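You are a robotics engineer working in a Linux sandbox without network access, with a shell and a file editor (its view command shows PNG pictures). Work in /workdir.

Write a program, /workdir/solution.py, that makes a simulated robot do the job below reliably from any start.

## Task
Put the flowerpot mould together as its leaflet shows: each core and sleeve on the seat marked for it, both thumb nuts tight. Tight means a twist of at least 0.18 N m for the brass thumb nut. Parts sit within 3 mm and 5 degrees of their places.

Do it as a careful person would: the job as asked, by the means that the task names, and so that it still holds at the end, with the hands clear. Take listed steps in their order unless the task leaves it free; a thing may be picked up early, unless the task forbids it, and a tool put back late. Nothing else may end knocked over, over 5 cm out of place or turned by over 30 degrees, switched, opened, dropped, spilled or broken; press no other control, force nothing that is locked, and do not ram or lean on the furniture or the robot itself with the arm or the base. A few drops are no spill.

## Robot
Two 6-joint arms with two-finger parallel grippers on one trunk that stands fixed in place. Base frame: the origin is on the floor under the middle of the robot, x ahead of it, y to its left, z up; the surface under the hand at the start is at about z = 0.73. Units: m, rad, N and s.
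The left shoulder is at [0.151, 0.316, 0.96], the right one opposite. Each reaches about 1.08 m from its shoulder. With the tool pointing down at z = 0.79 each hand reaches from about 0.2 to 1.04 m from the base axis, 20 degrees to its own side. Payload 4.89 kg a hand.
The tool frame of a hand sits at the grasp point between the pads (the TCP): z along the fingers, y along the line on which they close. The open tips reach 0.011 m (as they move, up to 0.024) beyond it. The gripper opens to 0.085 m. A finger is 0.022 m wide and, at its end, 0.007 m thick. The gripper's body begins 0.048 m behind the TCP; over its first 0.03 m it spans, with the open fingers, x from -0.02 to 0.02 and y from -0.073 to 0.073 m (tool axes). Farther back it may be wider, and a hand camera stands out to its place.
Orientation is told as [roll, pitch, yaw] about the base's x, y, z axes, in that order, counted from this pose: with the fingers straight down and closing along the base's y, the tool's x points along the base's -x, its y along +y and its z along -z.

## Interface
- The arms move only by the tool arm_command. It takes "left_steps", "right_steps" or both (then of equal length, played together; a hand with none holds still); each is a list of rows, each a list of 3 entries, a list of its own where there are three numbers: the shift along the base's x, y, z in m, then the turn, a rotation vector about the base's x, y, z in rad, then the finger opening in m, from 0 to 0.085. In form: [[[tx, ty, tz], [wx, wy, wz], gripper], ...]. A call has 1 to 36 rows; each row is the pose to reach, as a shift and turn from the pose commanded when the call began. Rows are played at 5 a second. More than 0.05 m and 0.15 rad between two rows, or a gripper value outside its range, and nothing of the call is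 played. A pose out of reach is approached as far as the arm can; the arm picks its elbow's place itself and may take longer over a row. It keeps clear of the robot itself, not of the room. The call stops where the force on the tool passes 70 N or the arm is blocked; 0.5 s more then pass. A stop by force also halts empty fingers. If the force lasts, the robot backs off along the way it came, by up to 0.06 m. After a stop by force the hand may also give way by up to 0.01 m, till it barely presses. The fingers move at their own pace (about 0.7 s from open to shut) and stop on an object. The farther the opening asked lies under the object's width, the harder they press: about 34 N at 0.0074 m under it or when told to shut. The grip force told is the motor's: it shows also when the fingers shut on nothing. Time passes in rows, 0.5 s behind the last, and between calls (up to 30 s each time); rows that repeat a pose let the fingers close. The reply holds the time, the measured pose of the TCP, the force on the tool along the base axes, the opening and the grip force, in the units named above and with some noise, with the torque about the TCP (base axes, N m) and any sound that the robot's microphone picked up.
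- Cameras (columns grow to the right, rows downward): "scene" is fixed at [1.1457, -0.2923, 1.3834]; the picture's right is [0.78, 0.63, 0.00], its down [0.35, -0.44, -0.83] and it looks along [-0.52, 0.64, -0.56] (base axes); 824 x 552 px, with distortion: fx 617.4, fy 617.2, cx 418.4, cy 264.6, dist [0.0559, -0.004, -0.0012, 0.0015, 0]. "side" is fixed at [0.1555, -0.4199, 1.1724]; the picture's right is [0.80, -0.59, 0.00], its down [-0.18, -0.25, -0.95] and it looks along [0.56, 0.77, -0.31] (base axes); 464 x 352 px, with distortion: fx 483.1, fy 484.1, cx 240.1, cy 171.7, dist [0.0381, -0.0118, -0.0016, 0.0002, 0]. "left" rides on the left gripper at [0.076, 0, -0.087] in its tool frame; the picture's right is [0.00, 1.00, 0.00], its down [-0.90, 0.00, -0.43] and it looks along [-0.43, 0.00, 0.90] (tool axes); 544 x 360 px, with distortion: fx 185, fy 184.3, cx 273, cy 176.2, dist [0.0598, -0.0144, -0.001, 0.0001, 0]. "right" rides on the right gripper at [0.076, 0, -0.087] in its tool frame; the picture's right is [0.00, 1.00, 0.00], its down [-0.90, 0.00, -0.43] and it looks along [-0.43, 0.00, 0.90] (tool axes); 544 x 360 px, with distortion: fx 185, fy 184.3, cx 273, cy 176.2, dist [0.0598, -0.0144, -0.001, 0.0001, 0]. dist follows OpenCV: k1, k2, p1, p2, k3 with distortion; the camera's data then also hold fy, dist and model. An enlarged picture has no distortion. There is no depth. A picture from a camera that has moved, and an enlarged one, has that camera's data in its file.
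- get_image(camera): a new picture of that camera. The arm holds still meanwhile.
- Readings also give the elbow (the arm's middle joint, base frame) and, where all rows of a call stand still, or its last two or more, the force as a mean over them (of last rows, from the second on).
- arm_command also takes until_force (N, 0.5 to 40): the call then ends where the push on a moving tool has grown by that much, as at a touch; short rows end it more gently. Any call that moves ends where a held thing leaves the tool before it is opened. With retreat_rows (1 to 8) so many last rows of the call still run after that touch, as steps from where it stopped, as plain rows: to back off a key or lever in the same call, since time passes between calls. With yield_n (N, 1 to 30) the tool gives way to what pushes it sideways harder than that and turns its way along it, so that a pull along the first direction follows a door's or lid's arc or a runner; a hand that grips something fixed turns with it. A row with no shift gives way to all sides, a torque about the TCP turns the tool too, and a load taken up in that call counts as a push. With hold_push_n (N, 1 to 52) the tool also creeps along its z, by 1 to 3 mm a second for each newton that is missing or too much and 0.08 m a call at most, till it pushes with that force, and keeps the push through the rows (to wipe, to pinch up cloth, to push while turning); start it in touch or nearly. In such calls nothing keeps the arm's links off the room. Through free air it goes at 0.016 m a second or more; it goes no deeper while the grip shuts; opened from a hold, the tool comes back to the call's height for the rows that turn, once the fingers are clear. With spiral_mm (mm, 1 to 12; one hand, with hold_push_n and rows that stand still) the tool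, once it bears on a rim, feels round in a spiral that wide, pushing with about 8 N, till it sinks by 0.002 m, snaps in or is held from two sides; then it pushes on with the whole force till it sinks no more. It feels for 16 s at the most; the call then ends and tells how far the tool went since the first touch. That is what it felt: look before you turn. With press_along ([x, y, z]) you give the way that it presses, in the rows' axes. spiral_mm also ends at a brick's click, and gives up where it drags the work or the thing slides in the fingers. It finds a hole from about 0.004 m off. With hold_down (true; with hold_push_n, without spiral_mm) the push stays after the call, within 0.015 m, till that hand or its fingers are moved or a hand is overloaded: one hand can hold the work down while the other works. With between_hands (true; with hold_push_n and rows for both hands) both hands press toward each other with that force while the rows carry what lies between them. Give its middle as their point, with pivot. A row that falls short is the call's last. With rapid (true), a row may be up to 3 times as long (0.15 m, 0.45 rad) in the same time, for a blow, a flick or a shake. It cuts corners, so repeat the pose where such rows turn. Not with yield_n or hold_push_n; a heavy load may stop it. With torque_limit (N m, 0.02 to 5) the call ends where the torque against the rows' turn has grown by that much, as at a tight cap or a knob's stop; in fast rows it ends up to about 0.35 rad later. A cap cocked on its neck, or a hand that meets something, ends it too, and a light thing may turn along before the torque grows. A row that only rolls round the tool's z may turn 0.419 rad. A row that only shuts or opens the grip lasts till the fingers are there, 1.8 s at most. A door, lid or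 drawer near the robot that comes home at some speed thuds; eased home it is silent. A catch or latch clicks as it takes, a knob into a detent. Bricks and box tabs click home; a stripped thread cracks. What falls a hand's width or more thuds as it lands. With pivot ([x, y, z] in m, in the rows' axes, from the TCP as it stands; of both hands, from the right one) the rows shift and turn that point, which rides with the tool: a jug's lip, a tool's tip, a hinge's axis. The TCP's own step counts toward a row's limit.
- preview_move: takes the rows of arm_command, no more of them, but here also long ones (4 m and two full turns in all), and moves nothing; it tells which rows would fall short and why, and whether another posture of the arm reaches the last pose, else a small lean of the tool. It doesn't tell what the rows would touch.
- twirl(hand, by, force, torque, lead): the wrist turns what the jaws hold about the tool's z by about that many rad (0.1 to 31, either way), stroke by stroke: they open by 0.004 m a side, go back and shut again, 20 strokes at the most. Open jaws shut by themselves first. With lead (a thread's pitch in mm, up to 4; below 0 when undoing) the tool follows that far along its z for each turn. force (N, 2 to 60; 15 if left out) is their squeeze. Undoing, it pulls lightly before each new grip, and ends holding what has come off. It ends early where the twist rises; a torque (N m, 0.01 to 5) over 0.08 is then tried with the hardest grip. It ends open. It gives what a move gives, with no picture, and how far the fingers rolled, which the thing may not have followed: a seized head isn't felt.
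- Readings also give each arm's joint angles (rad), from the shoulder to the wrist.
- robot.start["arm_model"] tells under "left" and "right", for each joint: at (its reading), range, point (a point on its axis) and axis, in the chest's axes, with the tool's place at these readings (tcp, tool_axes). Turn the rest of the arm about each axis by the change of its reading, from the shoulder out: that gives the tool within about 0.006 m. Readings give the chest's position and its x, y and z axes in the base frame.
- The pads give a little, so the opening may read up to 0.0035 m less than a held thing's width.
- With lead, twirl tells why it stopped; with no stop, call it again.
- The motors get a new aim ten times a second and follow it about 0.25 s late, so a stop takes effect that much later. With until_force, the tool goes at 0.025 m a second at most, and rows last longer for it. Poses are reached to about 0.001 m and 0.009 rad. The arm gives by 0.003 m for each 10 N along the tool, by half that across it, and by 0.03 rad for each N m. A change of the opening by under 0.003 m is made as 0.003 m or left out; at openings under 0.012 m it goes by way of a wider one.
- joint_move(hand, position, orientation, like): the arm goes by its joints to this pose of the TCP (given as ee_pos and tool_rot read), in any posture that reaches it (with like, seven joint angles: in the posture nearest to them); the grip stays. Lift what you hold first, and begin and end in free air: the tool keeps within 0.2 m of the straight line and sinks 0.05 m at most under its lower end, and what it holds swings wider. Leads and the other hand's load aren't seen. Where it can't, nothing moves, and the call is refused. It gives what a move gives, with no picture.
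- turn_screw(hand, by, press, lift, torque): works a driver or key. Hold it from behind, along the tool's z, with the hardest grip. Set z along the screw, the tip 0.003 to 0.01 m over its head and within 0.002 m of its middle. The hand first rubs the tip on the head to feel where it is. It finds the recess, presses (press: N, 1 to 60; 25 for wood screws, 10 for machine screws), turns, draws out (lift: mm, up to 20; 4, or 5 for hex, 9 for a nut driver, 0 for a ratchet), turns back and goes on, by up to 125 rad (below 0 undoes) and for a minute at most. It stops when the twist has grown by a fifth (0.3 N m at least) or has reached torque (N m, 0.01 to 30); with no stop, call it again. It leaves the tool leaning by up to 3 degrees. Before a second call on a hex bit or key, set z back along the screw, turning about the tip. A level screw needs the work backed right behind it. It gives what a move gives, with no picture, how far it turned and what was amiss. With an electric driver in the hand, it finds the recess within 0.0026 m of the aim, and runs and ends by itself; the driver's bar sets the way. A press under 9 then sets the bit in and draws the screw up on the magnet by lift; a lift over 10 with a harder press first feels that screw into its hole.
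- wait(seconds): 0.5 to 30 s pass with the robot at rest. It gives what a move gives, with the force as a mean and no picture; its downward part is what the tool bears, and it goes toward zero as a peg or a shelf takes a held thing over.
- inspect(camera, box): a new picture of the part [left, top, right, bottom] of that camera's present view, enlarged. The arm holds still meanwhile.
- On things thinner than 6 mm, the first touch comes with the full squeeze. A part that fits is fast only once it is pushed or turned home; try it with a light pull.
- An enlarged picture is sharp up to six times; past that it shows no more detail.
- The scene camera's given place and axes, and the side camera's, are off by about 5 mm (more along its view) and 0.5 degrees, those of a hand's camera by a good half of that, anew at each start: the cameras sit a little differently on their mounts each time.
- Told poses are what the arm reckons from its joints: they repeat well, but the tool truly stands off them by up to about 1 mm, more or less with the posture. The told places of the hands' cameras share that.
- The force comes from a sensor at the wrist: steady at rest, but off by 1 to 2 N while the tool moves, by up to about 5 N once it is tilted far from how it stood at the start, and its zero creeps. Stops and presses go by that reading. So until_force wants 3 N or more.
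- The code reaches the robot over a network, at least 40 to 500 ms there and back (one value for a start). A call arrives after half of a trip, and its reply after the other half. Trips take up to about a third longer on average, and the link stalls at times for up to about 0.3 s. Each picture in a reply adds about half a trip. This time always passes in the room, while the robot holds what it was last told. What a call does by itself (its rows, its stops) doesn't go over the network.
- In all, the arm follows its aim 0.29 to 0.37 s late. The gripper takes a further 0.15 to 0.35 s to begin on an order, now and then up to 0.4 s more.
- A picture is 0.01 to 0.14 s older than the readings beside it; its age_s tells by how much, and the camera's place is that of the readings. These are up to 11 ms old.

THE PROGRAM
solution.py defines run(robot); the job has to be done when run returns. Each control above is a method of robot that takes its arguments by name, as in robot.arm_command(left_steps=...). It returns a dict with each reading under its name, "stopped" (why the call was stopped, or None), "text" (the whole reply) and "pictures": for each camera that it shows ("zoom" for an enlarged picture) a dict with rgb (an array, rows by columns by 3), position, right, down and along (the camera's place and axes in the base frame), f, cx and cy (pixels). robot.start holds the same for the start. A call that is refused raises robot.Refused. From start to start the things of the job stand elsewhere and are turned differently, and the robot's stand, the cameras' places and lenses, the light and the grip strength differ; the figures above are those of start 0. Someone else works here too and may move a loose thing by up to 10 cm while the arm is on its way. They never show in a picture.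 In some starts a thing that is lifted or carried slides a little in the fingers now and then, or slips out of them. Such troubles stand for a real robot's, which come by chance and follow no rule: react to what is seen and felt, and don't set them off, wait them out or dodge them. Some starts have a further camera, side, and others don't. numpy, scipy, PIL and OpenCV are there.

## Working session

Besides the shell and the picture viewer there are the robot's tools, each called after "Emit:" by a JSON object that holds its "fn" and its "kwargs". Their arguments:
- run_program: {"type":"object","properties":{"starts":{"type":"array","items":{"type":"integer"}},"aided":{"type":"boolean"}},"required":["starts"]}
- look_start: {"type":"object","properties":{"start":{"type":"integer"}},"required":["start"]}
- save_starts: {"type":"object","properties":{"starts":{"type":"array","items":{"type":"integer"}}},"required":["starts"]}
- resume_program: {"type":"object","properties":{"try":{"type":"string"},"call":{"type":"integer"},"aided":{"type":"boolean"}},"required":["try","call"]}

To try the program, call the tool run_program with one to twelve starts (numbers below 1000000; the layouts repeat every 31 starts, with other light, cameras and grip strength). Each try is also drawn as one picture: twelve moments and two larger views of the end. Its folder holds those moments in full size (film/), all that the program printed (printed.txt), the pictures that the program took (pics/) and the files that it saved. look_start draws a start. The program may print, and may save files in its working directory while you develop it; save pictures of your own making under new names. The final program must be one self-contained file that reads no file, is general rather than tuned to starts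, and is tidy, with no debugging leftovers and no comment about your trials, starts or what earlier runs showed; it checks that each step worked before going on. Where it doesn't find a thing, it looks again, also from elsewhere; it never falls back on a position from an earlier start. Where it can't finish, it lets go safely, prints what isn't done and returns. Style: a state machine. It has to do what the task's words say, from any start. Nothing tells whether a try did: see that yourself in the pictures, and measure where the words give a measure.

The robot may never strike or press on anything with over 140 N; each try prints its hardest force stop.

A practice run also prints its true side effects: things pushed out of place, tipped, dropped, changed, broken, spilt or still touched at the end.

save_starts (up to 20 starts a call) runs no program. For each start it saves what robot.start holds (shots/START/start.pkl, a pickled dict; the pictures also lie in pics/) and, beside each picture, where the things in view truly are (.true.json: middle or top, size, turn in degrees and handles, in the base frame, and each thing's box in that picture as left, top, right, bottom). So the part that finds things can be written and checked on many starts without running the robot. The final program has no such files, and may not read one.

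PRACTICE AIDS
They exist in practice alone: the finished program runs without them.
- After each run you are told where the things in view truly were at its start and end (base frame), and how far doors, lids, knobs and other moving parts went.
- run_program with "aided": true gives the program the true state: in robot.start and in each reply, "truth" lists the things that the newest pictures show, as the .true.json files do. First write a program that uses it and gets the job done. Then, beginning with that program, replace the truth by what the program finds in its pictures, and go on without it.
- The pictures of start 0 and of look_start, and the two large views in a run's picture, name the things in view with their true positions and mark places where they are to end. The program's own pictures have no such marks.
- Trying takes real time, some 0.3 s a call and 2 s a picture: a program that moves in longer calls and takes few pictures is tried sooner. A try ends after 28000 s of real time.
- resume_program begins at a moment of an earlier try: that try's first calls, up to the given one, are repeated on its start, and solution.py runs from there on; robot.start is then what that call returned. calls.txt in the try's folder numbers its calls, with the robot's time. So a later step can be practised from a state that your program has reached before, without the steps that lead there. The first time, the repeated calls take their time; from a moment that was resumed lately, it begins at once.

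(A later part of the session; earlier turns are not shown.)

```bash
cd /workdir; ls; ls dev src runs | head -120; wc -l src/*
```

```text
dev
pics
runs
shots
solution.py
src
start0
dev:
a.out
a1.py
a2.py
a3.py
b.out
ba.py
build.sh
cal7.pkl
e1.py
ex0.pkl
ex1.pkl
exam.pkl
exp_drop.py
geo.py
leaf.pkl
lib.py
lib0.py
m.png
m2.png
mont.py
odd.sh
rec.py
sheet.py
sheet0.png
sheet12.png
sheet18.png
sheet24.png
sheet30.png
sheet6.png
src_v1
sub.py
t1.py
t10.py
t11.py
t12.py
t13.py
t14.py
t15.py
t16.py
t17.py
t18.py
t19.py
t2.py
t20.py
t21.py
t3.py
t4.py
t5.py
t6.py
t7.out
t7.pkl
t7.py
t8.out
t8.py
t9.py
tail.py
tr.py
x6.pkl
x_reach.py
x_short.py

runs:
002_start1
004_start1
005_start1
006_start1
007_start0
007_start10
007_start2
007_start3
007_start5
007_start9
008_start4
009_start16
009_start4
010_start4
011_start0
011_start1
011_start19
011_start22
011_start25
011_start29
011_start3
011_start5
012_start11
012_start13
012_start17
012_start2
012_start20
012_start27
012_start4
012_start7
013_start13
013_start2
014_start13
014_start2
014_start5
015_start19
015_start2
015_start5
016_start31
016_start34
016_start36
016_start50
016_start51
016_start53
016_start56
016_start59

src:
10_head.py
20_view.py
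30_plate.py
40_parts.py
45_astray.py
50_room.py
60_plan.py
70_hand.py
80_job.py
   66 src/10_head.py
  109 src/20_view.py
   80 src/30_plate.py
  287 src/40_parts.py
  122 src/45_astray.py
  253 src/50_room.py
  295 src/60_plan.py
  114 src/70_hand.py
  524 src/80_job.py
 1850 total
```

```bash
cd /workdir; cat src/10_head* src/20_view* src/30_plate*
```

```text
"""Puts the flowerpot mould together with the left arm and its hand camera.

The leaflet's order is kept: cores, sleeves, spacers, clamp bar, thumb nuts, pouring cups.
Lengths are in metres, angles in radians, forces in newtons.
"""
from dataclasses import dataclass, field, replace
from enum import Enum, auto
from functools import partial
from itertools import product

import cv2
import numpy as np
from scipy.ndimage import maximum_filter1d
from scipy.spatial.transform import Rotation

MM = 0.001
UP = np.array([0.0, 0.0, 1.0])


# ---------------------------------------------------------------- geometry

def turn(vector):
    return Rotation.from_rotvec(vector).as_matrix()


def rot_z(angle):
    c, s = np.cos(angle), np.sin(angle)
    return np.array([[c, -s, 0.0], [s, c, 0.0], [0.0, 0.0, 1.0]])


def wrap(angle, period=2 * np.pi):
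    return (angle + period / 2) % period - period / 2


def unit(vectors):
    return vectors / np.maximum(np.linalg.norm(vectors, axis=-1, keepdims=True), 1e-12)


def flat_distance(a, b):
    return float(np.hypot(a[0] - b[0], a[1] - b[1]))


def circle(radius, z=0.0, centre=(0.0, 0.0), count=32):
    """Points of a level circle, each followed by its tangent."""
    a = (np.arange(count) + 0.5) * 2 * np.pi / count
    return np.stack([centre[0] + radius * np.cos(a), centre[1] + radius * np.sin(a),
                     np.full(count, z), -np.sin(a), np.cos(a), 0 * a], 1)


def segment(a, b, count):
    """Points of a straight edge, short of its ends, each followed by its tangent."""
    a, b = np.asarray(a, float), np.asarray(b, float)
    share = ((np.arange(count) + 1) / (count + 1))[:, None]
    return np.hstack([a + share * (b - a), np.tile(unit(b - a), (count, 1))])


def rectangle(centre, half, z, step):
    corners = [(centre[0] + sx * half[0], centre[1] + sy * half[1], z)
               for sx, sy in ((-1, -1), (1, -1), (1, 1), (-1, 1))]
    return np.vstack([segment(a, b, max(3, int(flat_distance(a, b) / step)))
                      for a, b in zip(corners, corners[1:] + corners[:1])])


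def moved(outline, axes, origin):
    return np.hstack([outline[:, :3] @ axes.T + origin, outline[:, 3:] @ axes.T])


# ---------------------------------------------------------------- pictures

class View:
    """A picture and its camera; `mount` is the camera's shift and turn on its bracket."""

    def __init__(self, picture, mount=None):
        self.rgb = cv2.GaussianBlur(picture["rgb"].astype(np.float32), (0, 0), 0.7)
        self.focal = np.array([picture["f"], picture.get("fy", picture["f"])])
        self.middle = np.array([picture["cx"], picture["cy"]])
        self.dist = picture.get("dist")
        u, _, v = np.linalg.svd(np.array([picture[k] for k in ("right", "down", "along")]))
        self.told = np.array(picture["position"], float), u @ v
        self.remount(np.zeros(6) if mount is None else mount)

    def remount(self, mount):
        position, axes = self.told
        self.position = position + axes.T @ mount[:3]
        self.axes = turn(mount[3:]) @ axes

    def project(self, points):
        local = (np.asarray(points, float) - self.position) @ self.axes.T
        xy = local[..., :2] / np.maximum(local[..., 2:], 1e-3)
        if self.dist is not None:
            k1, k2, p1, p2 = self.dist[:4]
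            x, y = xy[..., 0], xy[..., 1]
            r2 = np.minimum(x * x + y * y, 4.0)
            k = 1 + k1 * r2 + k2 * r2 * r2
            xy = np.stack([x * k + 2 * p1 * x * y + p2 * (r2 + 2 * x * x),
                           y * k + p1 * (r2 + 2 * y * y) + 2 * p2 * x * y], -1)
        return xy * self.focal + self.middle

    def pixel_size(self, point):
        return max(float((np.asarray(point) - self.position) @ self.axes[2]), 0.02) / self.focal[0]

    def inside(self, pixels, border=0.0):
        size = np.array(self.rgb.shape[1::-1]) - 1
        return np.all((pixels >= border) & (pixels <= size - border), -1)

    def sample(self, pixels, how=cv2.INTER_LINEAR):
        grid = pixels.reshape(len(pixels), -1, 2).astype(np.float32)
        found = cv2.remap(self.rgb, grid[..., 0], grid[..., 1], how, borderMode=cv2.BORDER_REPLICATE)
        return found.reshape(pixels.shape[:-1] + (3,))

    def colours(self, points):
        return self.sample(self.project(points))

    def ground(self, centre, half, step):
        """The level square round `centre` as seen from straight above, and its points."""
        ticks = np.arange(-round(half / step), round(half / step) + 1) * step
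        x, y = np.meshgrid(ticks, ticks, indexing="ij")
        points = np.stack([x, y, 0 * x], -1) + centre
        pixels = self.project(points)
        return self.sample(pixels), points, self.inside(pixels)

    def edges(self, outline, reach):
        """The strongest colour step within `reach` of each outline point: pixel, normal, found."""
        pixels = self.project(outline[:, :3])
        along = unit(self.project(outline[:, :3] + 1e-4 * outline[:, 3:]) - pixels)
        normal = np.stack([-along[:, 1], along[:, 0]], 1)
        reach = max(reach / self.pixel_size(outline[:, :3].mean(0)), 2.0)
        steps = np.arange(-np.ceil(2 * reach) - 2, np.ceil(2 * reach) + 3) * 0.5
        probes = (pixels[:, None, None] + steps[None, :, None, None] * normal[:, None, None]
                  + np.array([-1.0, 0.0, 1.0])[None, None, :, None] * along[:, None, None])
        profile = self.sample(probes, cv2.INTER_CUBIC).mean(2)
        slope = np.linalg.norm(profile[:, 2:] - profile[:, :-2], axis=2)
        steps = steps[2:-2]
        before, here, after = slope[:, :-2], slope[:, 1:-1], slope[:, 2:]
        level = profile[:, 2:-2].mean(2)
        peak = (here >= before) & (here >= after) & (here > 1.5 + 0.02 * level)
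        best = np.argmax(peak * here / (level + 40) * np.exp(-0.5 * (steps / reach) ** 2), 1)
        row = np.arange(len(outline))
        a, b, c = before[row, best], here[row, best], after[row, best]
        offset = steps[best] + 0.5 * np.clip(0.5 * (a - c) / np.minimum(a - 2 * b + c, -1e-6), -1, 1)
        hits = pixels + offset[:, None] * normal
        return hits, normal, peak[row, best] & self.inside(hits, 2.5)


def solve(residuals, start, scale, stiffness, rounds=4):
    """Robust Gauss-Newton; `stiffness` ties each unknown to zero change, per unit of residual."""
    x = np.array(start, float)
    tie = np.diag(np.broadcast_to(np.asarray(stiffness, float), x.shape) ** 2)
    for _ in range(rounds):
        r = residuals(x)
        slopes = np.stack([(residuals(x + 1e-6 * e) - r) / 1e-6 for e in np.eye(len(x))], 1)
        weighted = slopes / (1 + (r / scale) ** 2)[:, None]
        x -= np.linalg.solve(weighted.T @ slopes + tie, weighted.T @ r + tie @ (x - start))
    return x


def misses(view, outline, edges):
    hits, normal, found = edges
    return np.sum((view.project(outline[found, :3]) - hits[found]) * normal[found], 1)


def fit(views, outlines_at, start, reaches, stiffness=1.0):
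    """Moves an outline for each view onto its edges; gives the unknowns and the share that lies on one."""
    def residuals(y):
        return np.concatenate([misses(*each) for each in zip(views, outlines_at(y), edges)])

    x = np.array(start, float)
    for reach in reaches:
        outlines = outlines_at(x)
        pixel = views[0].pixel_size(outlines[0][:, :3].mean(0))
        edges = [view.edges(outline, reach) for view, outline in zip(views, outlines)]
        if sum(found.sum() for _, _, found in edges) < 2 * len(x):
            return x, 0.0
        x = solve(residuals, x, max(0.2 * reach / pixel, 0.4), stiffness)
    return x, np.sum(np.abs(residuals(x)) < max(0.3 * MM / pixel, 0.8)) / sum(map(len, outlines))

# ---------------------------------------------------------------- the base plate
# Its frame: origin in the middle seat on the top face, y along the seats, the labels toward -x.

TABLE_GUESS = 0.73
PLATE_HEIGHT = 0.014
PLATE_MIDDLE, PLATE_HALF = (-0.002, 0.0), (0.032, 0.092)
SEAT_PITCH = 0.043
LABEL_X, LABEL_HALF = -0.027, (0.005, 0.0195)
STUD_Y, STUD_HEIGHT = 0.078, 0.0505
SEATS = (SEAT_PITCH, 0.0, -SEAT_PITCH)
LABEL_COLOURS = ((200, 170, 40), (170, 50, 50), (45, 75, 150))
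PLATE_OUTLINE = np.vstack(
    [rectangle(PLATE_MIDDLE, PLATE_HALF, 0.0, 4 * MM)]
    + [rectangle((LABEL_X, y), LABEL_HALF, 0.0, 3 * MM) for y in SEATS]
    + [circle(radius * MM, centre=(0.0, y), count=20) for y, radius in zip(SEATS, (4.0, 5.0, 6.0))])


def plate_outline(pose):
    return moved(PLATE_OUTLINE, rot_z(pose[3]), pose[:3])


def tinted(rgb):
    """Brightness and stressed colour differences, for matching under any light."""
    log = np.log(rgb + 15.0)
    return np.stack([0.6 * log.mean(-1), log[..., 0] - log[..., 1],
                     0.5 * (log[..., 0] + log[..., 1]) - log[..., 2]], -1).astype(np.float32)


def plate_sketch(yaw, step):
    """How the plate looks from above, and which pixels of that count."""
    ticks = np.arange(-round(0.108 / step), round(0.108 / step) + 1) * step
    local = np.stack(np.meshgrid(ticks, ticks, indexing="ij"), -1) @ rot_z(yaw)[:2, :2]
    beyond = np.max(np.abs(local - PLATE_MIDDLE) - PLATE_HALF, -1)
    sketch = np.where(beyond[..., None] < 0, (165, 168, 172), (55, 72, 62)).astype(np.float32)
    for y, colour, radius in zip(SEATS, LABEL_COLOURS, (4 * MM, 5 * MM, 6 * MM)):
        sketch[np.all(np.abs(local - (LABEL_X, y)) < LABEL_HALF, -1)] = colour
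        sketch[np.linalg.norm(local - (0.0, y), axis=-1) < radius] = 90
    sketch, used = tinted(cv2.GaussianBlur(sketch, (0, 0), 0.7)), beyond < 6 * MM
    return (sketch - sketch[used].mean(0)) * used[..., None], used.astype(np.float32)


def match_plate(view, centre, reach, yaws, step):
    """The plate's pose within `reach` of `centre` that matches best, and how well (up to 1)."""
    image, points, _ = view.ground(centre, reach + 0.108, step)
    image = tinted(image)
    best = (None, -1.0)
    for yaw in yaws:
        sketch, used = plate_sketch(yaw, step)
        spread = cv2.matchTemplate((image ** 2).sum(-1), used, cv2.TM_CCORR) - sum(
            cv2.matchTemplate(image[..., k].copy(), used, cv2.TM_CCORR) ** 2 for k in range(3)) / used.sum()
        score = cv2.matchTemplate(image, sketch, cv2.TM_CCORR) / np.sqrt(
            np.maximum(spread, 1.0) * (sketch ** 2).sum())
        i, j = np.unravel_index(np.argmax(score), score.shape)
        if score[i, j] > best[1]:
            best = (np.append(points[i + len(used) // 2, j + len(used) // 2], yaw), float(score[i, j]))
    return best


def measure_plate(view, guess):
    """The plate's pose as this one view has it, and the share of its outline that is borne out."""
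    pose, _ = match_plate(view, guess[:3], 0.025, [guess[3]], 1 * MM)
    return fit([view], lambda x: [plate_outline(x)], pose, np.array([3, 2.2, 1.5, 1, 0.8]) * MM, (20, 20, 20, 2))


def calibrate(views, poses):
    """The camera's mount and the plate's pose that agree with all views, and the median miss."""
    edges = [view.edges(plate_outline(pose), 1 * MM) for view, pose in zip(views, poses)]

    def residuals(x):
        outline = plate_outline(x[6:])
        for view in views:
            view.remount(x[:6])
        return np.concatenate([misses(view, outline, found) for view, found in zip(views, edges)])

    x = np.append(np.zeros(6), np.median(poses, 0))
    for scale in (8.0, 2.0, 0.6):
        x = solve(residuals, x, scale, [100] * 3 + [50] * 3 + [1] * 4)
    return x[:6], x[6:], float(np.median(np.abs(residuals(x))))
```

```bash
cd /workdir; cat src/40_parts* src/45_astray*
```

```text
# ---------------------------------------------------------------- the parts
# A part's frame: origin in the middle of the face that it rests on, z up along its axis.

@dataclass(frozen=True, eq=False)
class Kind:
    name: str
    profile: np.ndarray      # (radius, height) of the outside, from the bottom up
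    bores: np.ndarray        # radii of the openings in the bottom and the top face
    tint: tuple              # ranges of log(red / green) and log(green / blue)

    @property
    def radius(self):
        return self.profile[:, 0].max()

    @property
    def height(self):
        return self.profile[-1, 1]

    @property
    def peg(self):
        return -self.profile[0, 1]

    @property
    def band(self):
        """The heights between which it is widest; the fingers hold it there."""
        return self.profile[self.profile[:, 0] == self.radius, 1]

    @property
    def lying_tilt(self):
        """The tilt at which it lies on its side: a core rests on its flange and its tip."""
        radius, height = self.profile[-2]
        return np.pi / 2 + np.arctan2(self.radius - radius, max(height - self.band[1], MM))


def kind(name, profile, bores, tint):
    return Kind(name, np.array(profile) * MM, np.array(bores) * MM, tint)


def core(name, peg, flange, top, height):
    return kind(name, [(peg - 1, -9), (peg, -8), (peg, 0), (flange, 0), (flange, 7), (flange - 1, 8),
                       (flange - 2.2, 8), (top + 0.9, height - 1), (top, height)], (0, 0), YELLOW)


def tube(name, radius, height, bores, tint):
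    return kind(name, [(radius, 0), (radius, height)], bores, tint)


YELLOW, RED, BLUE = ((-0.1, 0.45), (0.45, 3)), ((0.45, 3), (-0.4, 0.5)), ((-3, -0.15), (-3, -0.25))
GREY, BLACK = ((-0.2, 0.2), (-0.25, 0.25)), ((-0.25, 0.2), (-0.4, 0.2))
CORES = (core("small core", 4, 9, 4.6, 19), core("medium core", 5, 11, 5.85, 22),
         core("large core", 6, 13, 7.05, 25))
SLEEVES = (tube("yellow sleeve", 15, 34, (9.4, 2.95), YELLOW), tube("red sleeve", 17, 34, (11.4, 2.95), RED),
           tube("blue sleeve", 19, 34, (13.4, 2.95), BLUE))
SPACER = tube("spacer", 8, 34, (4.4, 4.4), GREY)
NUT = kind("thumb nut", [(7, 0), (7, 5), (13, 5), (13, 14)], (3.25, 3.25), YELLOW)
CUP = kind("pouring cup", [(3.8, -9), (4.8, -8), (4.8, 0), (9, 0), (9, 14)], (0, 7.35), GREY)
BAR = tube("clamp bar", 18, 10, (5.1, 5.1), BLACK)
BAR_HALF = (0.091, 0.018)
BAR_HOLES = ((-STUD_Y, 3.4 * MM), (STUD_Y, 3.4 * MM)) + tuple((y, BAR.bores[1]) for y in SEATS)


@dataclass(eq=False)
class Part:
    kind: Kind
    origin: np.ndarray
    axes: np.ndarray = field(default_factory=lambda: np.eye(3))
    support: float = 0.0     # share of its outline that the pictures bore out

    def at(self, height):
        return self.origin + height * self.axes[:, 2]

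    def local(self, points):
        return (points - self.origin) @ self.axes

    @property
    def middle(self):
        return self.at((self.kind.height - self.kind.peg) / 2)

    @property
    def yaw(self):
        return float(np.arctan2(-self.axes[0, 1], self.axes[1, 1]))

    @property
    def tilt(self):
        return float(np.arccos(np.clip(self.axes[2, 2], -1, 1)))

    @property
    def upright(self):
        return self.tilt < 0.01

    @property
    def span(self):
        """Its least and its greatest y."""
        radii, heights = self.kind.profile.T
        along = np.clip(self.axes[1, 2], -1, 1)
        return self.origin[1] + np.array([np.min(heights * along - radii * np.sqrt(1 - along ** 2)),
                                          np.max(heights * along + radii * np.sqrt(1 - along ** 2))])

    @property
    def width(self):
        return float(np.ptp(self.span))

    def end_for_end(self):
        return Part(self.kind, self.at(self.kind.band.sum()), self.axes @ turn([0.0, np.pi, 0.0]), self.support)


def centred(sort, middle, axes):
    return Part(sort, middle - (sort.height - sort.peg) / 2 * axes[:, 2], axes)


def attitude(tilt, toward):
    """The axes of a round part whose top is tilted toward a level direction; its y stays level."""
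    return rot_z(toward) @ turn([0.0, tilt, 0.0])


def top_outline(sort):
    rims = [circle(sort.profile[-1, 0], sort.height, count=40)]
    return np.vstack(rims + [circle(sort.bores[1], sort.height, count=28)] * bool(sort.bores[1]))


def bore_outlines(sort, eye):
    """The rims of the openings that face `eye`."""
    return [circle(bore, height, count=int(bore / (0.4 * MM)) + 12)
            for bore, height, outward in zip(sort.bores, (-sort.peg, sort.height), (-1, 1))
            if bore and outward * unit(eye - height * UP)[2] > 0.2]


def round_outline(sort, eye, with_peg):
    """The rims and flanks of a round part that can be seen from `eye`, in the part's frame."""
    radii, heights = sort.profile.T
    rims = {sort.height: radii[-1], **{height: sort.radius for height in sort.band}}
    if with_peg:
        rims[heights[0]] = radii[0]
    pieces = [circle(radius, height, count=int(radius / (0.4 * MM)) + 8) for height, radius in rims.items()]
    pieces += bore_outlines(sort, eye)
    toward, away = np.arctan2(eye[1], eye[0]), np.hypot(eye[0], eye[1])
    for (r0, h0), (r1, h1) in zip(sort.profile[:-1], sort.profile[1:]):
        if h1 - h0 > 4 * MM and (h0 >= 0 or with_peg):
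            cosine = (r0 + (r1 - r0) / (h1 - h0) * (eye[2] - h0)) / max(away, 1e-6)
            count = int((h1 - h0) * away / np.linalg.norm(eye) / (1.5 * MM)) + 1
            for a in toward + np.arccos(cosine) * np.array([-1, 1]) if abs(cosine) < 0.9 else ():
                pieces.append(segment((r0 * np.cos(a), r0 * np.sin(a), h0), (r1 * np.cos(a), r1 * np.sin(a), h1), count))
    outline = np.vstack(pieces)
    rays = outline[:, None, :3] + unit(eye - outline[:, :3])[:, None] * (np.arange(1, 40) * MM)[:, None]
    depth = np.interp(rays[..., 2], heights, radii, 0, 0) - np.hypot(rays[..., 0], rays[..., 1])
    return outline[depth.max(1) < 0.05 * MM]


def bar_outline(eye):
    """The bar's holes, and on each side the top edge or, if that side shows, the bottom edge."""
    pieces = [circle(radius, BAR.height, (x, 0.0), 16) for x, radius in BAR_HOLES]
    for axis, count in ((0, 10), (1, 36)):
        for sign in (-1, 1):
            ends = np.zeros((2, 3))
            ends[:, axis] = sign * BAR_HALF[axis]
            ends[:, 1 - axis] = -BAR_HALF[1 - axis], BAR_HALF[1 - axis]
            ends[:, 2] = 0.0 if sign * eye[axis] > BAR_HALF[axis] else BAR.height
            pieces.append(segment(*ends, count))
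    return np.vstack(pieces)


def outline_of(part, view, with_peg=False):
    eye = part.local(view.position)
    return bar_outline(eye) if part.kind is BAR else round_outline(part.kind, eye, with_peg)


def refine(views, part, outlines, reaches, stiffness):
    """Fits a part's shift and its turn about its middle, starting from where it is thought to be."""
    def changed(x):
        return centred(part.kind, part.middle + x[:3], turn(x[3:]) @ part.axes)

    def outlines_at(x):
        guess = changed(x)
        return [moved(outline, guess.axes, guess.origin) for outline in outlines]

    x, support = fit(views, outlines_at, np.zeros(6), np.array(reaches) * MM, stiffness)
    return replace(changed(x), support=support)


def best_of(parts):
    return max(parts, key=lambda part: part.support)


# How stiffly a fit keeps a part's x, y, z and its turn about them.
FREE, FIXED = 10.0, 1e7
STANDING = (FREE, FREE, FIXED, FIXED, FIXED, FIXED)
SLIDING = (FREE, FREE, FIXED, FIXED, FIXED, 1.0)
NEARBY = (4000.0, 4000.0, FIXED, FIXED, FIXED, 30.0)
TUMBLED = (FREE, FREE, 200.0, 1.0, 1.0, 1.0)


def has_tint(colour, tint):
    red, green, blue = np.moveaxis(np.log(colour + 8.0), -1, 0)
    return ((tint[0][0] < red - green) & (red - green < tint[0][1])
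            & (tint[1][0] < green - blue) & (green - blue < tint[1][1]))


def face_matches(view, part):
    """Whether the top face has the part's colour, is even, and is brighter than its opening."""
    sort, bore = part.kind, part.kind.bores[1]
    ring = circle((sort.profile[-1, 0] + bore) / 2, sort.height)
    face = view.colours(moved(ring, part.axes, part.origin)[:, :3])
    hole = view.colours(moved(circle(0.5 * bore, sort.height), part.axes, part.origin)[:, :3])
    colour = np.median(face, 0)
    even = np.percentile(np.linalg.norm(tinted(face) - tinted(colour), axis=1), 75) < 0.4
    hollow = not bore or np.percentile(hole.sum(1), 30) < (0.9 if sort is CUP else 0.7) * colour.sum()
    return has_tint(colour, sort.tint) and even and hollow


def peaks(score, least, apart, count):
    """Indices of the best local maxima."""
    tops = np.argwhere((score >= cv2.dilate(score, np.ones((2 * apart + 1,) * 2))) & (score > least))
    return [tuple(t) for t in tops[np.argsort(-score[tuple(tops.T)])][:count]]


def edge_field(image):
    """The edges' direction at each pixel as a doubled angle, of length 1 where there is a clear edge."""
    log = np.log(image + 25.0)
    slope = cv2.Sobel(log, -1, 0, 1) + 1j * cv2.Sobel(log, -1, 1, 0)
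    doubled = (slope ** 2).sum(-1)
    return doubled / (np.abs(doubled) + 0.08)


def outline_score(edges, outline, step):
    """For each pixel: how well an outline centred there runs along the edges (up to 1)."""
    half = int(np.abs(outline[:, :2]).max() / step) + 2
    kernel = np.zeros((2 * half + 1,) * 2, complex)
    cells = np.round(outline[:, :2] / step).astype(int) + half
    np.add.at(kernel, tuple(cells.T), -(outline[:, 3] + 1j * outline[:, 4]) ** 2 / len(outline))
    return sum(cv2.filter2D(pick(edges).astype(np.float32), -1, pick(kernel).astype(np.float32),
                            borderType=cv2.BORDER_CONSTANT) for pick in (np.real, np.imag))


def find_round(view, sort, centre, reach):
    """The upright parts of one kind that rest at the height of `centre`, within `reach` of it."""
    top = np.asarray(centre) + sort.height * UP
    step = max(view.pixel_size(top), sort.profile[-1, 0] / 16)
    image, points, seen = view.ground(top, reach + sort.radius + 2 * step, step)
    outline = top_outline(sort)
    score = outline_score(edge_field(image) * seen, outline, step)
    found = []
    for cell in peaks(score, 0.4, 3, 8):
        part = Part(sort, points[cell] - sort.height * UP)
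        part = refine([view], part, [outline], (1.2 + step / MM, 0.8, 0.6), STANDING)
        if (part.support > 0.62 and np.abs(part.origin - centre).max() < reach and face_matches(view, part)
                and all(flat_distance(part.origin, other.origin) > sort.radius for other in found)):
            found.append(part)
    return found


BAR_YAWS = np.arange(60) * np.pi / 60


def find_bar(view, centre, reach):
    """The bar, if it lies at the height of `centre` within `reach` of it."""
    step = 1.5 * MM
    image, points, seen = view.ground(np.asarray(centre) + BAR.height * UP, reach + BAR_HALF[0], step)
    edges = edge_field(image) * seen
    outline = bar_outline(UP)
    scores = np.array([outline_score(edges, moved(outline, rot_z(yaw), 0), step) for yaw in BAR_YAWS])
    best = None
    for cell in peaks(scores.max(0), 0.15, 3, 6):
        part = Part(BAR, points[cell] - BAR.height * UP, rot_z(BAR_YAWS[np.argmax(scores[:, cell[0], cell[1]])]))
        part = refine([view], part, [outline_of(part, view)], (4, 3, 2, 1.2, 0.8), SLIDING)
        face = moved(rectangle((0, 0), (0.085, 0.012), BAR.height, 8 * MM), part.axes, part.origin)[:, :3]
        if (part.support > (best.support if best else 0.55) and np.abs(part.origin - centre).max() < reach
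                and has_tint(np.median(view.colours(face), 0), BAR.tint)):
            best = part
    return [best] if best else []


def find(view, sort, centre, reach):
    return find_bar(view, centre, reach) if sort is BAR else find_round(view, sort, centre, reach)


def confirm(view, part):
    """A part measured anew within a few millimetres of its known place; None if it isn't there."""
    if not part.upright:
        outline, stiffness, least = outline_of(part, view, True), NEARBY, 0.35
    elif part.kind is BAR:
        outline, stiffness, least = outline_of(part, view), SLIDING, 0.55
    else:
        outline, stiffness, least = top_outline(part.kind), STANDING, 0.55
    seen = best_of([refine([view], part, [outline], reaches, stiffness) for reaches in ((3, 2, 1.2, 0.6), (1.2, 0.8, 0.6))])
    return seen if seen.support > least else None


# ---------------------------------------------------------------- parts that lie anyhow

def all_attitudes(sort):
    """Axes in even steps over all that look different."""
    if sort is BAR:
        return [rot_z(yaw) for yaw in BAR_YAWS]
    tilts = np.linspace(0.0, np.pi, 13)[:7 if sort is SPACER else 13]
    return [attitude(tilt, toward) for tilt in tilts
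            for toward in np.linspace(0.0, 2 * np.pi, int(24 * np.sin(tilt)) + 1, endpoint=False)]


def cast(view, points, height):
    """Where the camera's rays through points meet a level plane."""
    rays = points - view.position
    return view.position + rays * (height - view.position[2]) / rays[..., 2:]


def search(views, sort, centre, reach, rise, attitudes):
    """Spots within `reach` of `centre` and `rise` of its height, and how well each attitude shows at each."""
    step = 2 * MM if sort is BAR else max(sort.height + sort.peg, 2 * sort.radius) / 20
    ticks = [np.arange(-round(half / step), round(half / step) + 1) * step for half in (reach, reach, rise)]
    spots = centre + np.stack(np.meshgrid(*ticks, indexing="ij"), -1)
    scores = np.zeros((len(attitudes),) + spots.shape[:3], np.float32)
    for view in views:
        cells = np.round((cast(view, spots, centre[2]) - centre)[..., :2] / step).astype(int)
        half = np.abs(cells).max() + (50 if sort is BAR else 16)
        image, _, seen = view.ground(centre, half * step, step / 3)
        edges = edge_field(cv2.blur(image, (3, 3))[::3, ::3]) * seen[::3, ::3]
        for score, axes in zip(scores, attitudes):
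            part = centred(sort, centre, axes)
            outline = moved(outline_of(part, view, True), axes, part.origin)
            flat = cast(view, outline[:, :3], centre[2])
            along = unit(cast(view, outline[:, :3] + 1e-4 * outline[:, 3:], centre[2]) - flat)
            score += outline_score(edges, np.hstack([flat - centre, along]), step)[tuple((cells + half).T)].T
    return spots, scores / len(views)


def guesses(sort, spots, scores, attitudes, count):
    """The best-scoring poses that differ clearly in attitude."""
    spots, scores = spots.reshape(-1, 3), scores.reshape(len(attitudes), -1)
    chosen = []
    for k in np.argsort(-scores.max(1)):
        if len(chosen) < count and all(other.axes[:, 2] @ attitudes[k][:, 2] < 0.93 for other in chosen):
            chosen.append(centred(sort, spots[np.argmax(scores[k])], attitudes[k]))
    return chosen


def polish(views, part, stages=((3, 2), (1.5, 1), (0.8, 0.6))):
    """A tumbled part's pose fitted to the views; its outline is drawn anew at each stage."""
    for reaches in stages:
        part = refine(views, part, [outline_of(part, view, True) for view in views], reaches, TUMBLED)
    return part


def bore_support(views, part):
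    """The share of the rims of a part's openings that lies on an edge."""
    on_edge = [np.zeros(1, bool)]
    for view in views:
        for rim in bore_outlines(part.kind, part.local(view.position)):
            rim = moved(rim, part.axes, part.origin)
            edges = view.edges(rim, 1.5 * MM)
            edges[2][edges[2]] = np.abs(misses(view, rim, edges)) * view.pixel_size(part.origin) < 0.5 * MM
            on_edge.append(edges[2])
    return np.concatenate(on_edge).mean()


def colour_share(view, part):
    """The share of a part's picture that has its colour."""
    sort = part.kind
    heights = np.linspace(-sort.peg, sort.height, 12)[1:-1]
    inner = np.vstack([circle(0.5 * np.interp(h, *sort.profile.T[::-1]), h, count=8) for h in heights])
    return has_tint(view.colours(moved(inner, part.axes, part.origin)[:, :3]), sort.tint).mean()


def spot(view, sort, centre, reach, has_room):
    """What might be a part of this kind in one view; the height of each is only a guess."""
    attitudes = all_attitudes(sort)
    spots, scores = search([view], sort, centre, reach, 0.0, attitudes)
    tint = has_tint(view.colours(spots[:, :, 0]), sort.tint).astype(np.float32)
    score = (scores.max(0)[..., 0] + 0.3 * cv2.blur(tint, (9, 9))) * has_room(spots[:, :, 0])
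    found = []
    for i, j in peaks(score, 0.4, 5, 5):
        near = np.s_[max(i - 4, 0):i + 5, max(j - 4, 0):j + 5]
        part = best_of([polish([view], guess)
                        for guess in guesses(sort, spots[near], scores[(slice(None), *near)], attitudes, 8)])
        found.append(replace(centred(sort, cast(view, part.middle, centre[2]), part.axes),
                             support=part.support * colour_share(view, part)))
    return found


def measure(views, lead, has_room):
    """The pose of a part near `lead` as several views have it."""
    sort, attitudes = lead.kind, all_attitudes(lead.kind)
    if sort is BAR:
        attitudes = [rot_z(lead.yaw + yaw) @ turn([0.0, pitch, 0.0]) @ turn([roll, 0.0, 0.0])
                     for yaw in np.linspace(-0.06, 0.06, 5) for pitch in np.linspace(-0.36, 0.36, 13)
                     for roll in (-0.5, 0.0, 0.5)]
    spots, scores = search(views, sort, lead.middle, 0.016, 0.03, attitudes)
    part = best_of([polish(views, guess) for guess in guesses(sort, spots, scores * has_room(spots), attitudes, 8)])
    nudges = np.vstack([np.eye(3), -np.eye(3)]) * 1.2 * MM
    for _ in range(2):
        part = best_of([part] + [polish(views, replace(part, origin=part.origin + nudge), [(0.8, 0.6, 0.6)])
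                                 for nudge in nudges])
    if sort is NUT or sort in SLEEVES:
        part = max(part, polish(views, part.end_for_end(), [(0.8, 0.6)]), key=lambda each: bore_support(views, each))
    enough = 0.4 if sort is SPACER else 1.0       # steel mirrors what is round it
    part.support *= min(max(colour_share(view, part) for view in views) / enough, 1.0)
    return part


def squared(part):
    """A measured part with its y level, and exactly upright or upside down if it is nearly so."""
    if part.kind is SPACER and part.tilt > np.pi / 2:
        part = part.end_for_end()
    tilt, toward = part.tilt, np.arctan2(part.axes[1, 2], part.axes[0, 2])
    if part.kind is BAR:
        axes = part.axes if abs(part.axes[2, 0]) > 0.02 or tilt > 0.06 else rot_z(part.yaw)
    else:
        axes = attitude(tilt, toward) if np.sin(tilt) > 0.07 else attitude(np.pi * round(tilt / np.pi), 0.0)
    return replace(centred(part.kind, part.middle, axes), support=part.support)
```

```bash
cd /workdir; cat src/50_room* 
```

```text
# ---------------------------------------------------------------- the arm and what it must not touch
# A pose is (x, y, z, roll, lean, yaw) of the left hand's grasp point; a positive lean lifts the camera.

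SHOULDER = np.array([0.06, 0.42, 0.96])
TRUNK_FRONT = 0.19
UPPER_ARM, FOREARM = 0.425, 0.392
WRIST_BEHIND, WRIST_LINK, WRIST_ASIDE = 0.242, 0.1, 0.134
CAMERA = np.array([0.076, 0.0, -0.087])
CAMERA_PITCH = 0.446
WIDE_OPEN = 0.085
PAD_HALF = 0.011
FINGERS_DOWN = np.diag([-1.0, 1.0, -1.0])


def tool_axes(pose):
    return Rotation.from_euler("xyz", np.asarray(pose)[..., 3:]).as_matrix() @ FINGERS_DOWN


def raised(pose, by):
    return pose + np.array([0.0, 0.0, by, 0.0, 0.0, 0.0])


def posture(poses):
    """For each pose: balls (centre, radius) round the wrist's housings, and whether the joints allow it."""
    axes = tool_axes(poses)
    back = -axes[..., 2]
    wrist = poses[:, :3] + WRIST_BEHIND * back
    x, y, z = (wrist - SHOULDER).T
    span = np.sqrt(np.maximum(x * x + y * y - WRIST_ASIDE ** 2, 1e-6))
    heading = np.arctan2(y, x) + np.arctan2(WRIST_ASIDE, span)
    ahead = np.stack([np.cos(heading), np.sin(heading), 0 * heading], 1)
    pitch = np.arctan2(np.sum(back * ahead, 1), back[:, 2])
    link = ahead * np.cos(pitch)[:, None] - UP * np.sin(pitch)[:, None]
    out = span - WRIST_LINK * np.cos(pitch)
    stretch = np.hypot(out, z + WRIST_LINK * np.sin(pitch))
    expected = poses[:, 5] - heading
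    twist = np.arctan2(np.sum(np.cross(axes[..., 0], link) * back, 1), -np.sum(axes[..., 0] * link, 1))
    knuckle, left, lean = wrist - WRIST_LINK * link, np.cross(UP, ahead), poses[:, 4]
    meets_forearm = (lean > 0.93) & (np.sum(back * left, 1) < -0.43) & (stretch < 0.62)
    allowed = ((np.abs(expected + wrap(twist - expected)) < 2.9) & (np.abs(poses[:, 5] - 0.13) < 2.6)
               & (stretch > 0.156 + 0.1 * lean ** 2) & (stretch < UPPER_ARM + FOREARM - 0.02)
               & (out > 0.09) & (knuckle[:, 0] > TRUNK_FRONT) & ~meets_forearm)
    centres = np.stack([wrist, knuckle, knuckle + 0.147 * left], 1)
    return centres, np.array([0.06, 0.055, 0.05]), allowed


def finger_reach(opening):
    """How far the fingertips stand out beyond the grasp point."""
    return np.sqrt(0.0573 ** 2 - (opening / 2 - 0.0051) ** 2) - 0.0327


def hand_shape(opening):
    """Balls (x, y, z, radius) in the tool's frame that trace the fingers, the body and the camera."""
    inner, tip = opening / 2, finger_reach(opening)
    contour = np.array([(0.02, 0.0, -0.048), (0.02, 0.015, -0.048), (PAD_HALF, inner, tip - 0.0375),
                        (PAD_HALF, inner, tip), (PAD_HALF, inner + 0.007, tip),
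                        (PAD_HALF, inner + 0.014, tip - 0.006), (0.0135, inner + 0.032, tip - 0.04),
                        (0.02, 0.064 + 0.1 * opening, -0.062 - 0.3 * opening)])
    trace = np.vstack([np.linspace(a, b, int(np.linalg.norm(b - a) / 0.007) + 1, endpoint=False)
                       for a, b in zip(contour[:-1], contour[1:])] + [contour[-1:]])
    balls = [(across * x, side * y, z, 0.0)
             for x, y, z in trace for side in (-1, 1) for across in (-1, -0.33, 0.33, 1)]
    balls += [(0.0, 0.0, z, 0.042) for z in np.arange(-0.09, -0.21, -0.03)]
    balls += [(-0.045, y, z, 0.015) for y in (-0.008, 0.008) for z in (-0.092, -0.117)]
    balls += [(0.055, 0.0, -0.103, 0.02), (0.074, 0.0, -0.103, 0.02), (0.086, 0.0, -0.097, 0.02)]
    return np.array(balls)


def robot_balls(poses, shape):
    """For each pose: the centres of the balls round hand and wrist; their radii; whether the joints allow it."""
    centres, radii, allowed = posture(poses)
    points = poses[:, None, :3] + shape[:, :3] @ tool_axes(poses).transpose(0, 2, 1)
    return np.concatenate([points, centres], 1), np.append(shape[:, 3], radii), allowed


def part_points(part):
    sort = part.kind
    if sort is BAR:
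        points = np.vstack([rectangle((0, 0), BAR_HALF, z, 6 * MM) for z in (0.0, sort.height)]
                           + [segment((-BAR_HALF[0], 0, 0), (BAR_HALF[0], 0, 0), 24)])
    else:
        points = np.vstack([circle(radius, z, count=12) for radius, z in sort.profile])[:, :3] @ rot_z(np.pi / 12)
    return points[:, :3] @ part.axes.T + part.origin


def lowest(part):
    return part_points(part)[:, 2].min()


def part_block(part):
    """An upright block round a part: (x, y, yaw, half length, half width, rounding, top)."""
    sort, top = part.kind, part_points(part)[:, 2].max()
    if sort is BAR:
        return (*part.origin[:2], part.yaw, *BAR_HALF, 0.0, top)
    x, y, z = part.axes[:, 2]
    length, rounding = np.hypot(x, y) * (sort.height + sort.peg) / 2, abs(z) * sort.radius
    return (*part.middle[:2], np.arctan2(y, x), length, sort.radius - rounding, rounding, top)


def beside(block, points):
    """The level distance of points from a block's side, negative inside."""
    x, y, yaw, length, width, rounding, _ = block
    x, y = points[..., 0] - x, points[..., 1] - y
    along = np.abs(x * np.cos(yaw) + y * np.sin(yaw)) - length
    across = np.abs(y * np.cos(yaw) - x * np.sin(yaw)) - width
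    beyond = np.sqrt(np.maximum(along, 0) ** 2 + np.maximum(across, 0) ** 2)
    return beyond + np.minimum(np.maximum(along, across), 0) - rounding


def outside(block, points):
    return np.maximum(beside(block, points), points[..., 2] - block[-1])


def overlap(a, b):
    """Whether two parts would take up the same room on the table."""
    a, b = (b, a) if b.kind is BAR else (a, b)
    return beside(part_block(a), b.middle) < b.kind.radius - 3 * MM


# The fixed things of the workplace in the plate's frame: (x, y, half length, half width, rounding, top).
CORE_RACK = (0.035, 0.144, 0.074, 0.022, 0.0, -0.001)
CUP_RACK = (0.035, -0.151, 0.074, 0.020, 0.0, -0.001)
PLATE = (*PLATE_MIDDLE, *PLATE_HALF, 0.0, 0.0)
TABLE = (0.0, 0.0, 1.0, 1.0, 0.0, -PLATE_HEIGHT)
SUPPORTS = (CORE_RACK, CUP_RACK, PLATE, TABLE)
STUDS = tuple((0.0, y, 0.0, 0.0, 0.003, STUD_HEIGHT) for y in (-STUD_Y, STUD_Y))
OTHER_KIT = ((0.0465, -0.37, 0.0625, 0.1, 0.0, 0.102), (0.194, -0.374, 0.032, 0.1, 0.0, 0.125),
             (0.103, -0.359, 0.133, 0.1, 0.0, 0.008))
WALL_Y = 0.265
LEAFLET_SLOPE = 0.55         # from the upright, away from the robot


def home_of(sort):
    """What the loose parts of a kind stand on or in."""
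    return CUP_RACK if sort is CUP else CORE_RACK if sort in CORES else TABLE


class Room:
    """What is known of the workplace: the plate, the leaflet's foot, and the parts."""

    def __init__(self, plate):
        self.origin, self.yaw = plate[:3], plate[3]
        self.axes = rot_z(self.yaw)
        self.table = self.origin[2] - PLATE_HEIGHT
        self.leaflet = (0.22, 0.0, WALL_Y)   # its foot in the plate's frame: x = first + second * y, up to y = third
        self.parts = []
        self.shunned = []                    # poses that have gone wrong

    def point(self, x, y, z=0.0):
        return self.origin + self.axes @ (x, y, z)

    def local(self, points):
        return (points - self.origin) @ self.axes

    def support(self, point):
        """The rack, plate or table under a point."""
        x, y, _ = self.local(point)
        return next((s for s in SUPPORTS if abs(x - s[0]) < s[2] and abs(y - s[1]) < s[3]), TABLE)

    def place(self, fixture):
        x, y, *size, top = fixture
        return (*self.point(x, y)[:2], self.yaw, *size, self.origin[2] + top)

    def blocks(self, without=None):
        return ([self.place(fixture) for fixture in SUPPORTS + STUDS + OTHER_KIT]
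                + [part_block(part) for part in self.parts if part is not without])

    def ground(self, point):
        """The top of the highest thing under a point."""
        return max(block[-1] for block in self.blocks() if beside(block, point) < 0)

    def floor(self, part):
        """The height that a part rests at, its peg aside."""
        return max(lowest(part), self.place(self.support(part.middle))[-1])

    def at_home(self, part):
        """Whether a part stands as the loose parts of this job do."""
        home = home_of(part.kind)
        return (part.upright and self.support(part.origin) is home and abs(self.local(part.origin)[2] - home[-1]) < MM
                and self.from_walls(part.origin) > 0 and all(beside(self.place(k), part.origin) > 0 for k in OTHER_KIT))

    def from_walls(self, points):
        """The distance of points from the wall and the leaflet, whichever is nearer."""
        x, y, z = np.moveaxis(self.local(points), -1, 0)
        offset, slope, end = self.leaflet
        before = offset + slope * y - x
        from_face = before * np.cos(LEAFLET_SLOPE) + (z + PLATE_HEIGHT) * np.sin(LEAFLET_SLOPE)
        return np.minimum(WALL_Y - y, np.maximum(from_face, y - slope * before - end))

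    def gaps(self, points, radii=0.0, floor=0.0, without=None):
        """From each ball to the nearest thing; mere points may come close to what is no higher than `floor`."""
        least = self.from_walls(points)
        for block in self.blocks(without):
            counted = np.broadcast_to((radii > 0) | (block[-1] > floor + 2 * MM), least.shape)
            least[counted] = np.minimum(least[counted], outside(block, points[counted]))
        return least - radii

    def clearance(self, poses, shape, floor=0.0, without=None):
        """For each pose: the gap between the robot and the room, negative where it can't be taken."""
        points, radii, allowed = robot_balls(poses, shape)
        for pose in self.shunned:
            allowed &= np.any(np.abs(poses - pose) > (0.025, 0.025, np.inf, 0.2, 0.2, 0.3), 1)
        return np.where(allowed, self.gaps(points, radii, floor, without).min(1), -1.0)

    def lift_needed(self, poses, shape, margin):
        """For each pose: how far it must rise to pass over all that comes within `margin` of the robot."""
        points, radii, _ = robot_balls(poses, shape)
        ground = np.max([np.where(beside(block, points) < radii + margin, block[-1], 0.0)
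                         for block in self.blocks()], 0)
        return np.max(ground + radii - points[..., 2], 1)

    def solids(self, sort):
        """The blocks that a part of this kind can't be in; it may well be round a stud or a core."""
        return ([self.place(fixture) for fixture in SUPPORTS + OTHER_KIT]
                + [part_block(part) for part in self.parts if not (sort in SLEEVES and part.kind in CORES)])

    def has_room(self, sort, points):
        """Whether the middle of a resting part can be at each point: clear of all, but not far above it."""
        gap = np.min([outside(block, points) for block in self.solids(sort)], 0)
        return (gap > 1 * MM) & (gap < (0.05 if sort is BAR else 0.026)) & (self.from_walls(points) > 4 * MM)

    def rested(self, part):
        """A measured part set down exactly on what is under it; None if it can't be where it was measured."""
        body = np.linspace(part.at(3 * MM), part.at(part.kind.height - 3 * MM), 5)
        if min(outside(block, body).min() for block in self.solids(part.kind)) < 0.5 * MM:
            return None
        ground = self.place(self.support(part.middle))[-1]
        for foot in [lowest(part)] + [part.origin[2]] * part.upright:
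            if abs(foot - ground) < 2.5 * MM:
                return replace(part, origin=part.origin + (ground - foot) * UP)
        return part if self.gaps(np.vstack([part_points(part), body])).min() < 3.5 * MM else None


def measure_leaflet(view, room):
    """The line along which the pale leaflet stands on the table, as Room keeps it; None if it doesn't show."""
    def steps(x, y):
        before, behind = (view.project(np.stack(np.broadcast_arrays(x + shift, y, -PLATE_HEIGHT), -1) @ room.axes.T
                                       + room.origin) for shift in (-3 * MM, 3 * MM))
        return np.log((view.sample(behind)[..., 2] + 10) / (view.sample(before)[..., 2] + 10)), view.inside(behind)

    offsets, slopes = np.meshgrid(np.arange(0.19, 0.36, 2 * MM), np.arange(-0.3, 0.31, 0.01), indexing="ij")
    y = np.linspace(-0.14, 0.14, 29)
    step, _ = steps(offsets[..., None] + slopes[..., None] * y, y)
    score = np.median(step, -1) + 0.2 * step.mean(-1)
    best = np.unravel_index(np.argmax(score), score.shape)
    if score[best] < 0.2:
        return None
    y = np.arange(0.14, WALL_Y, 2 * MM)
    step, seen = steps(offsets[best] + slopes[best] * y, y)
    end = y[np.argmax(np.cumsum(np.where(seen & (step < 0.25 * score[best]), -1.0, 1.0)))]
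    return offsets[best], slopes[best], end
```

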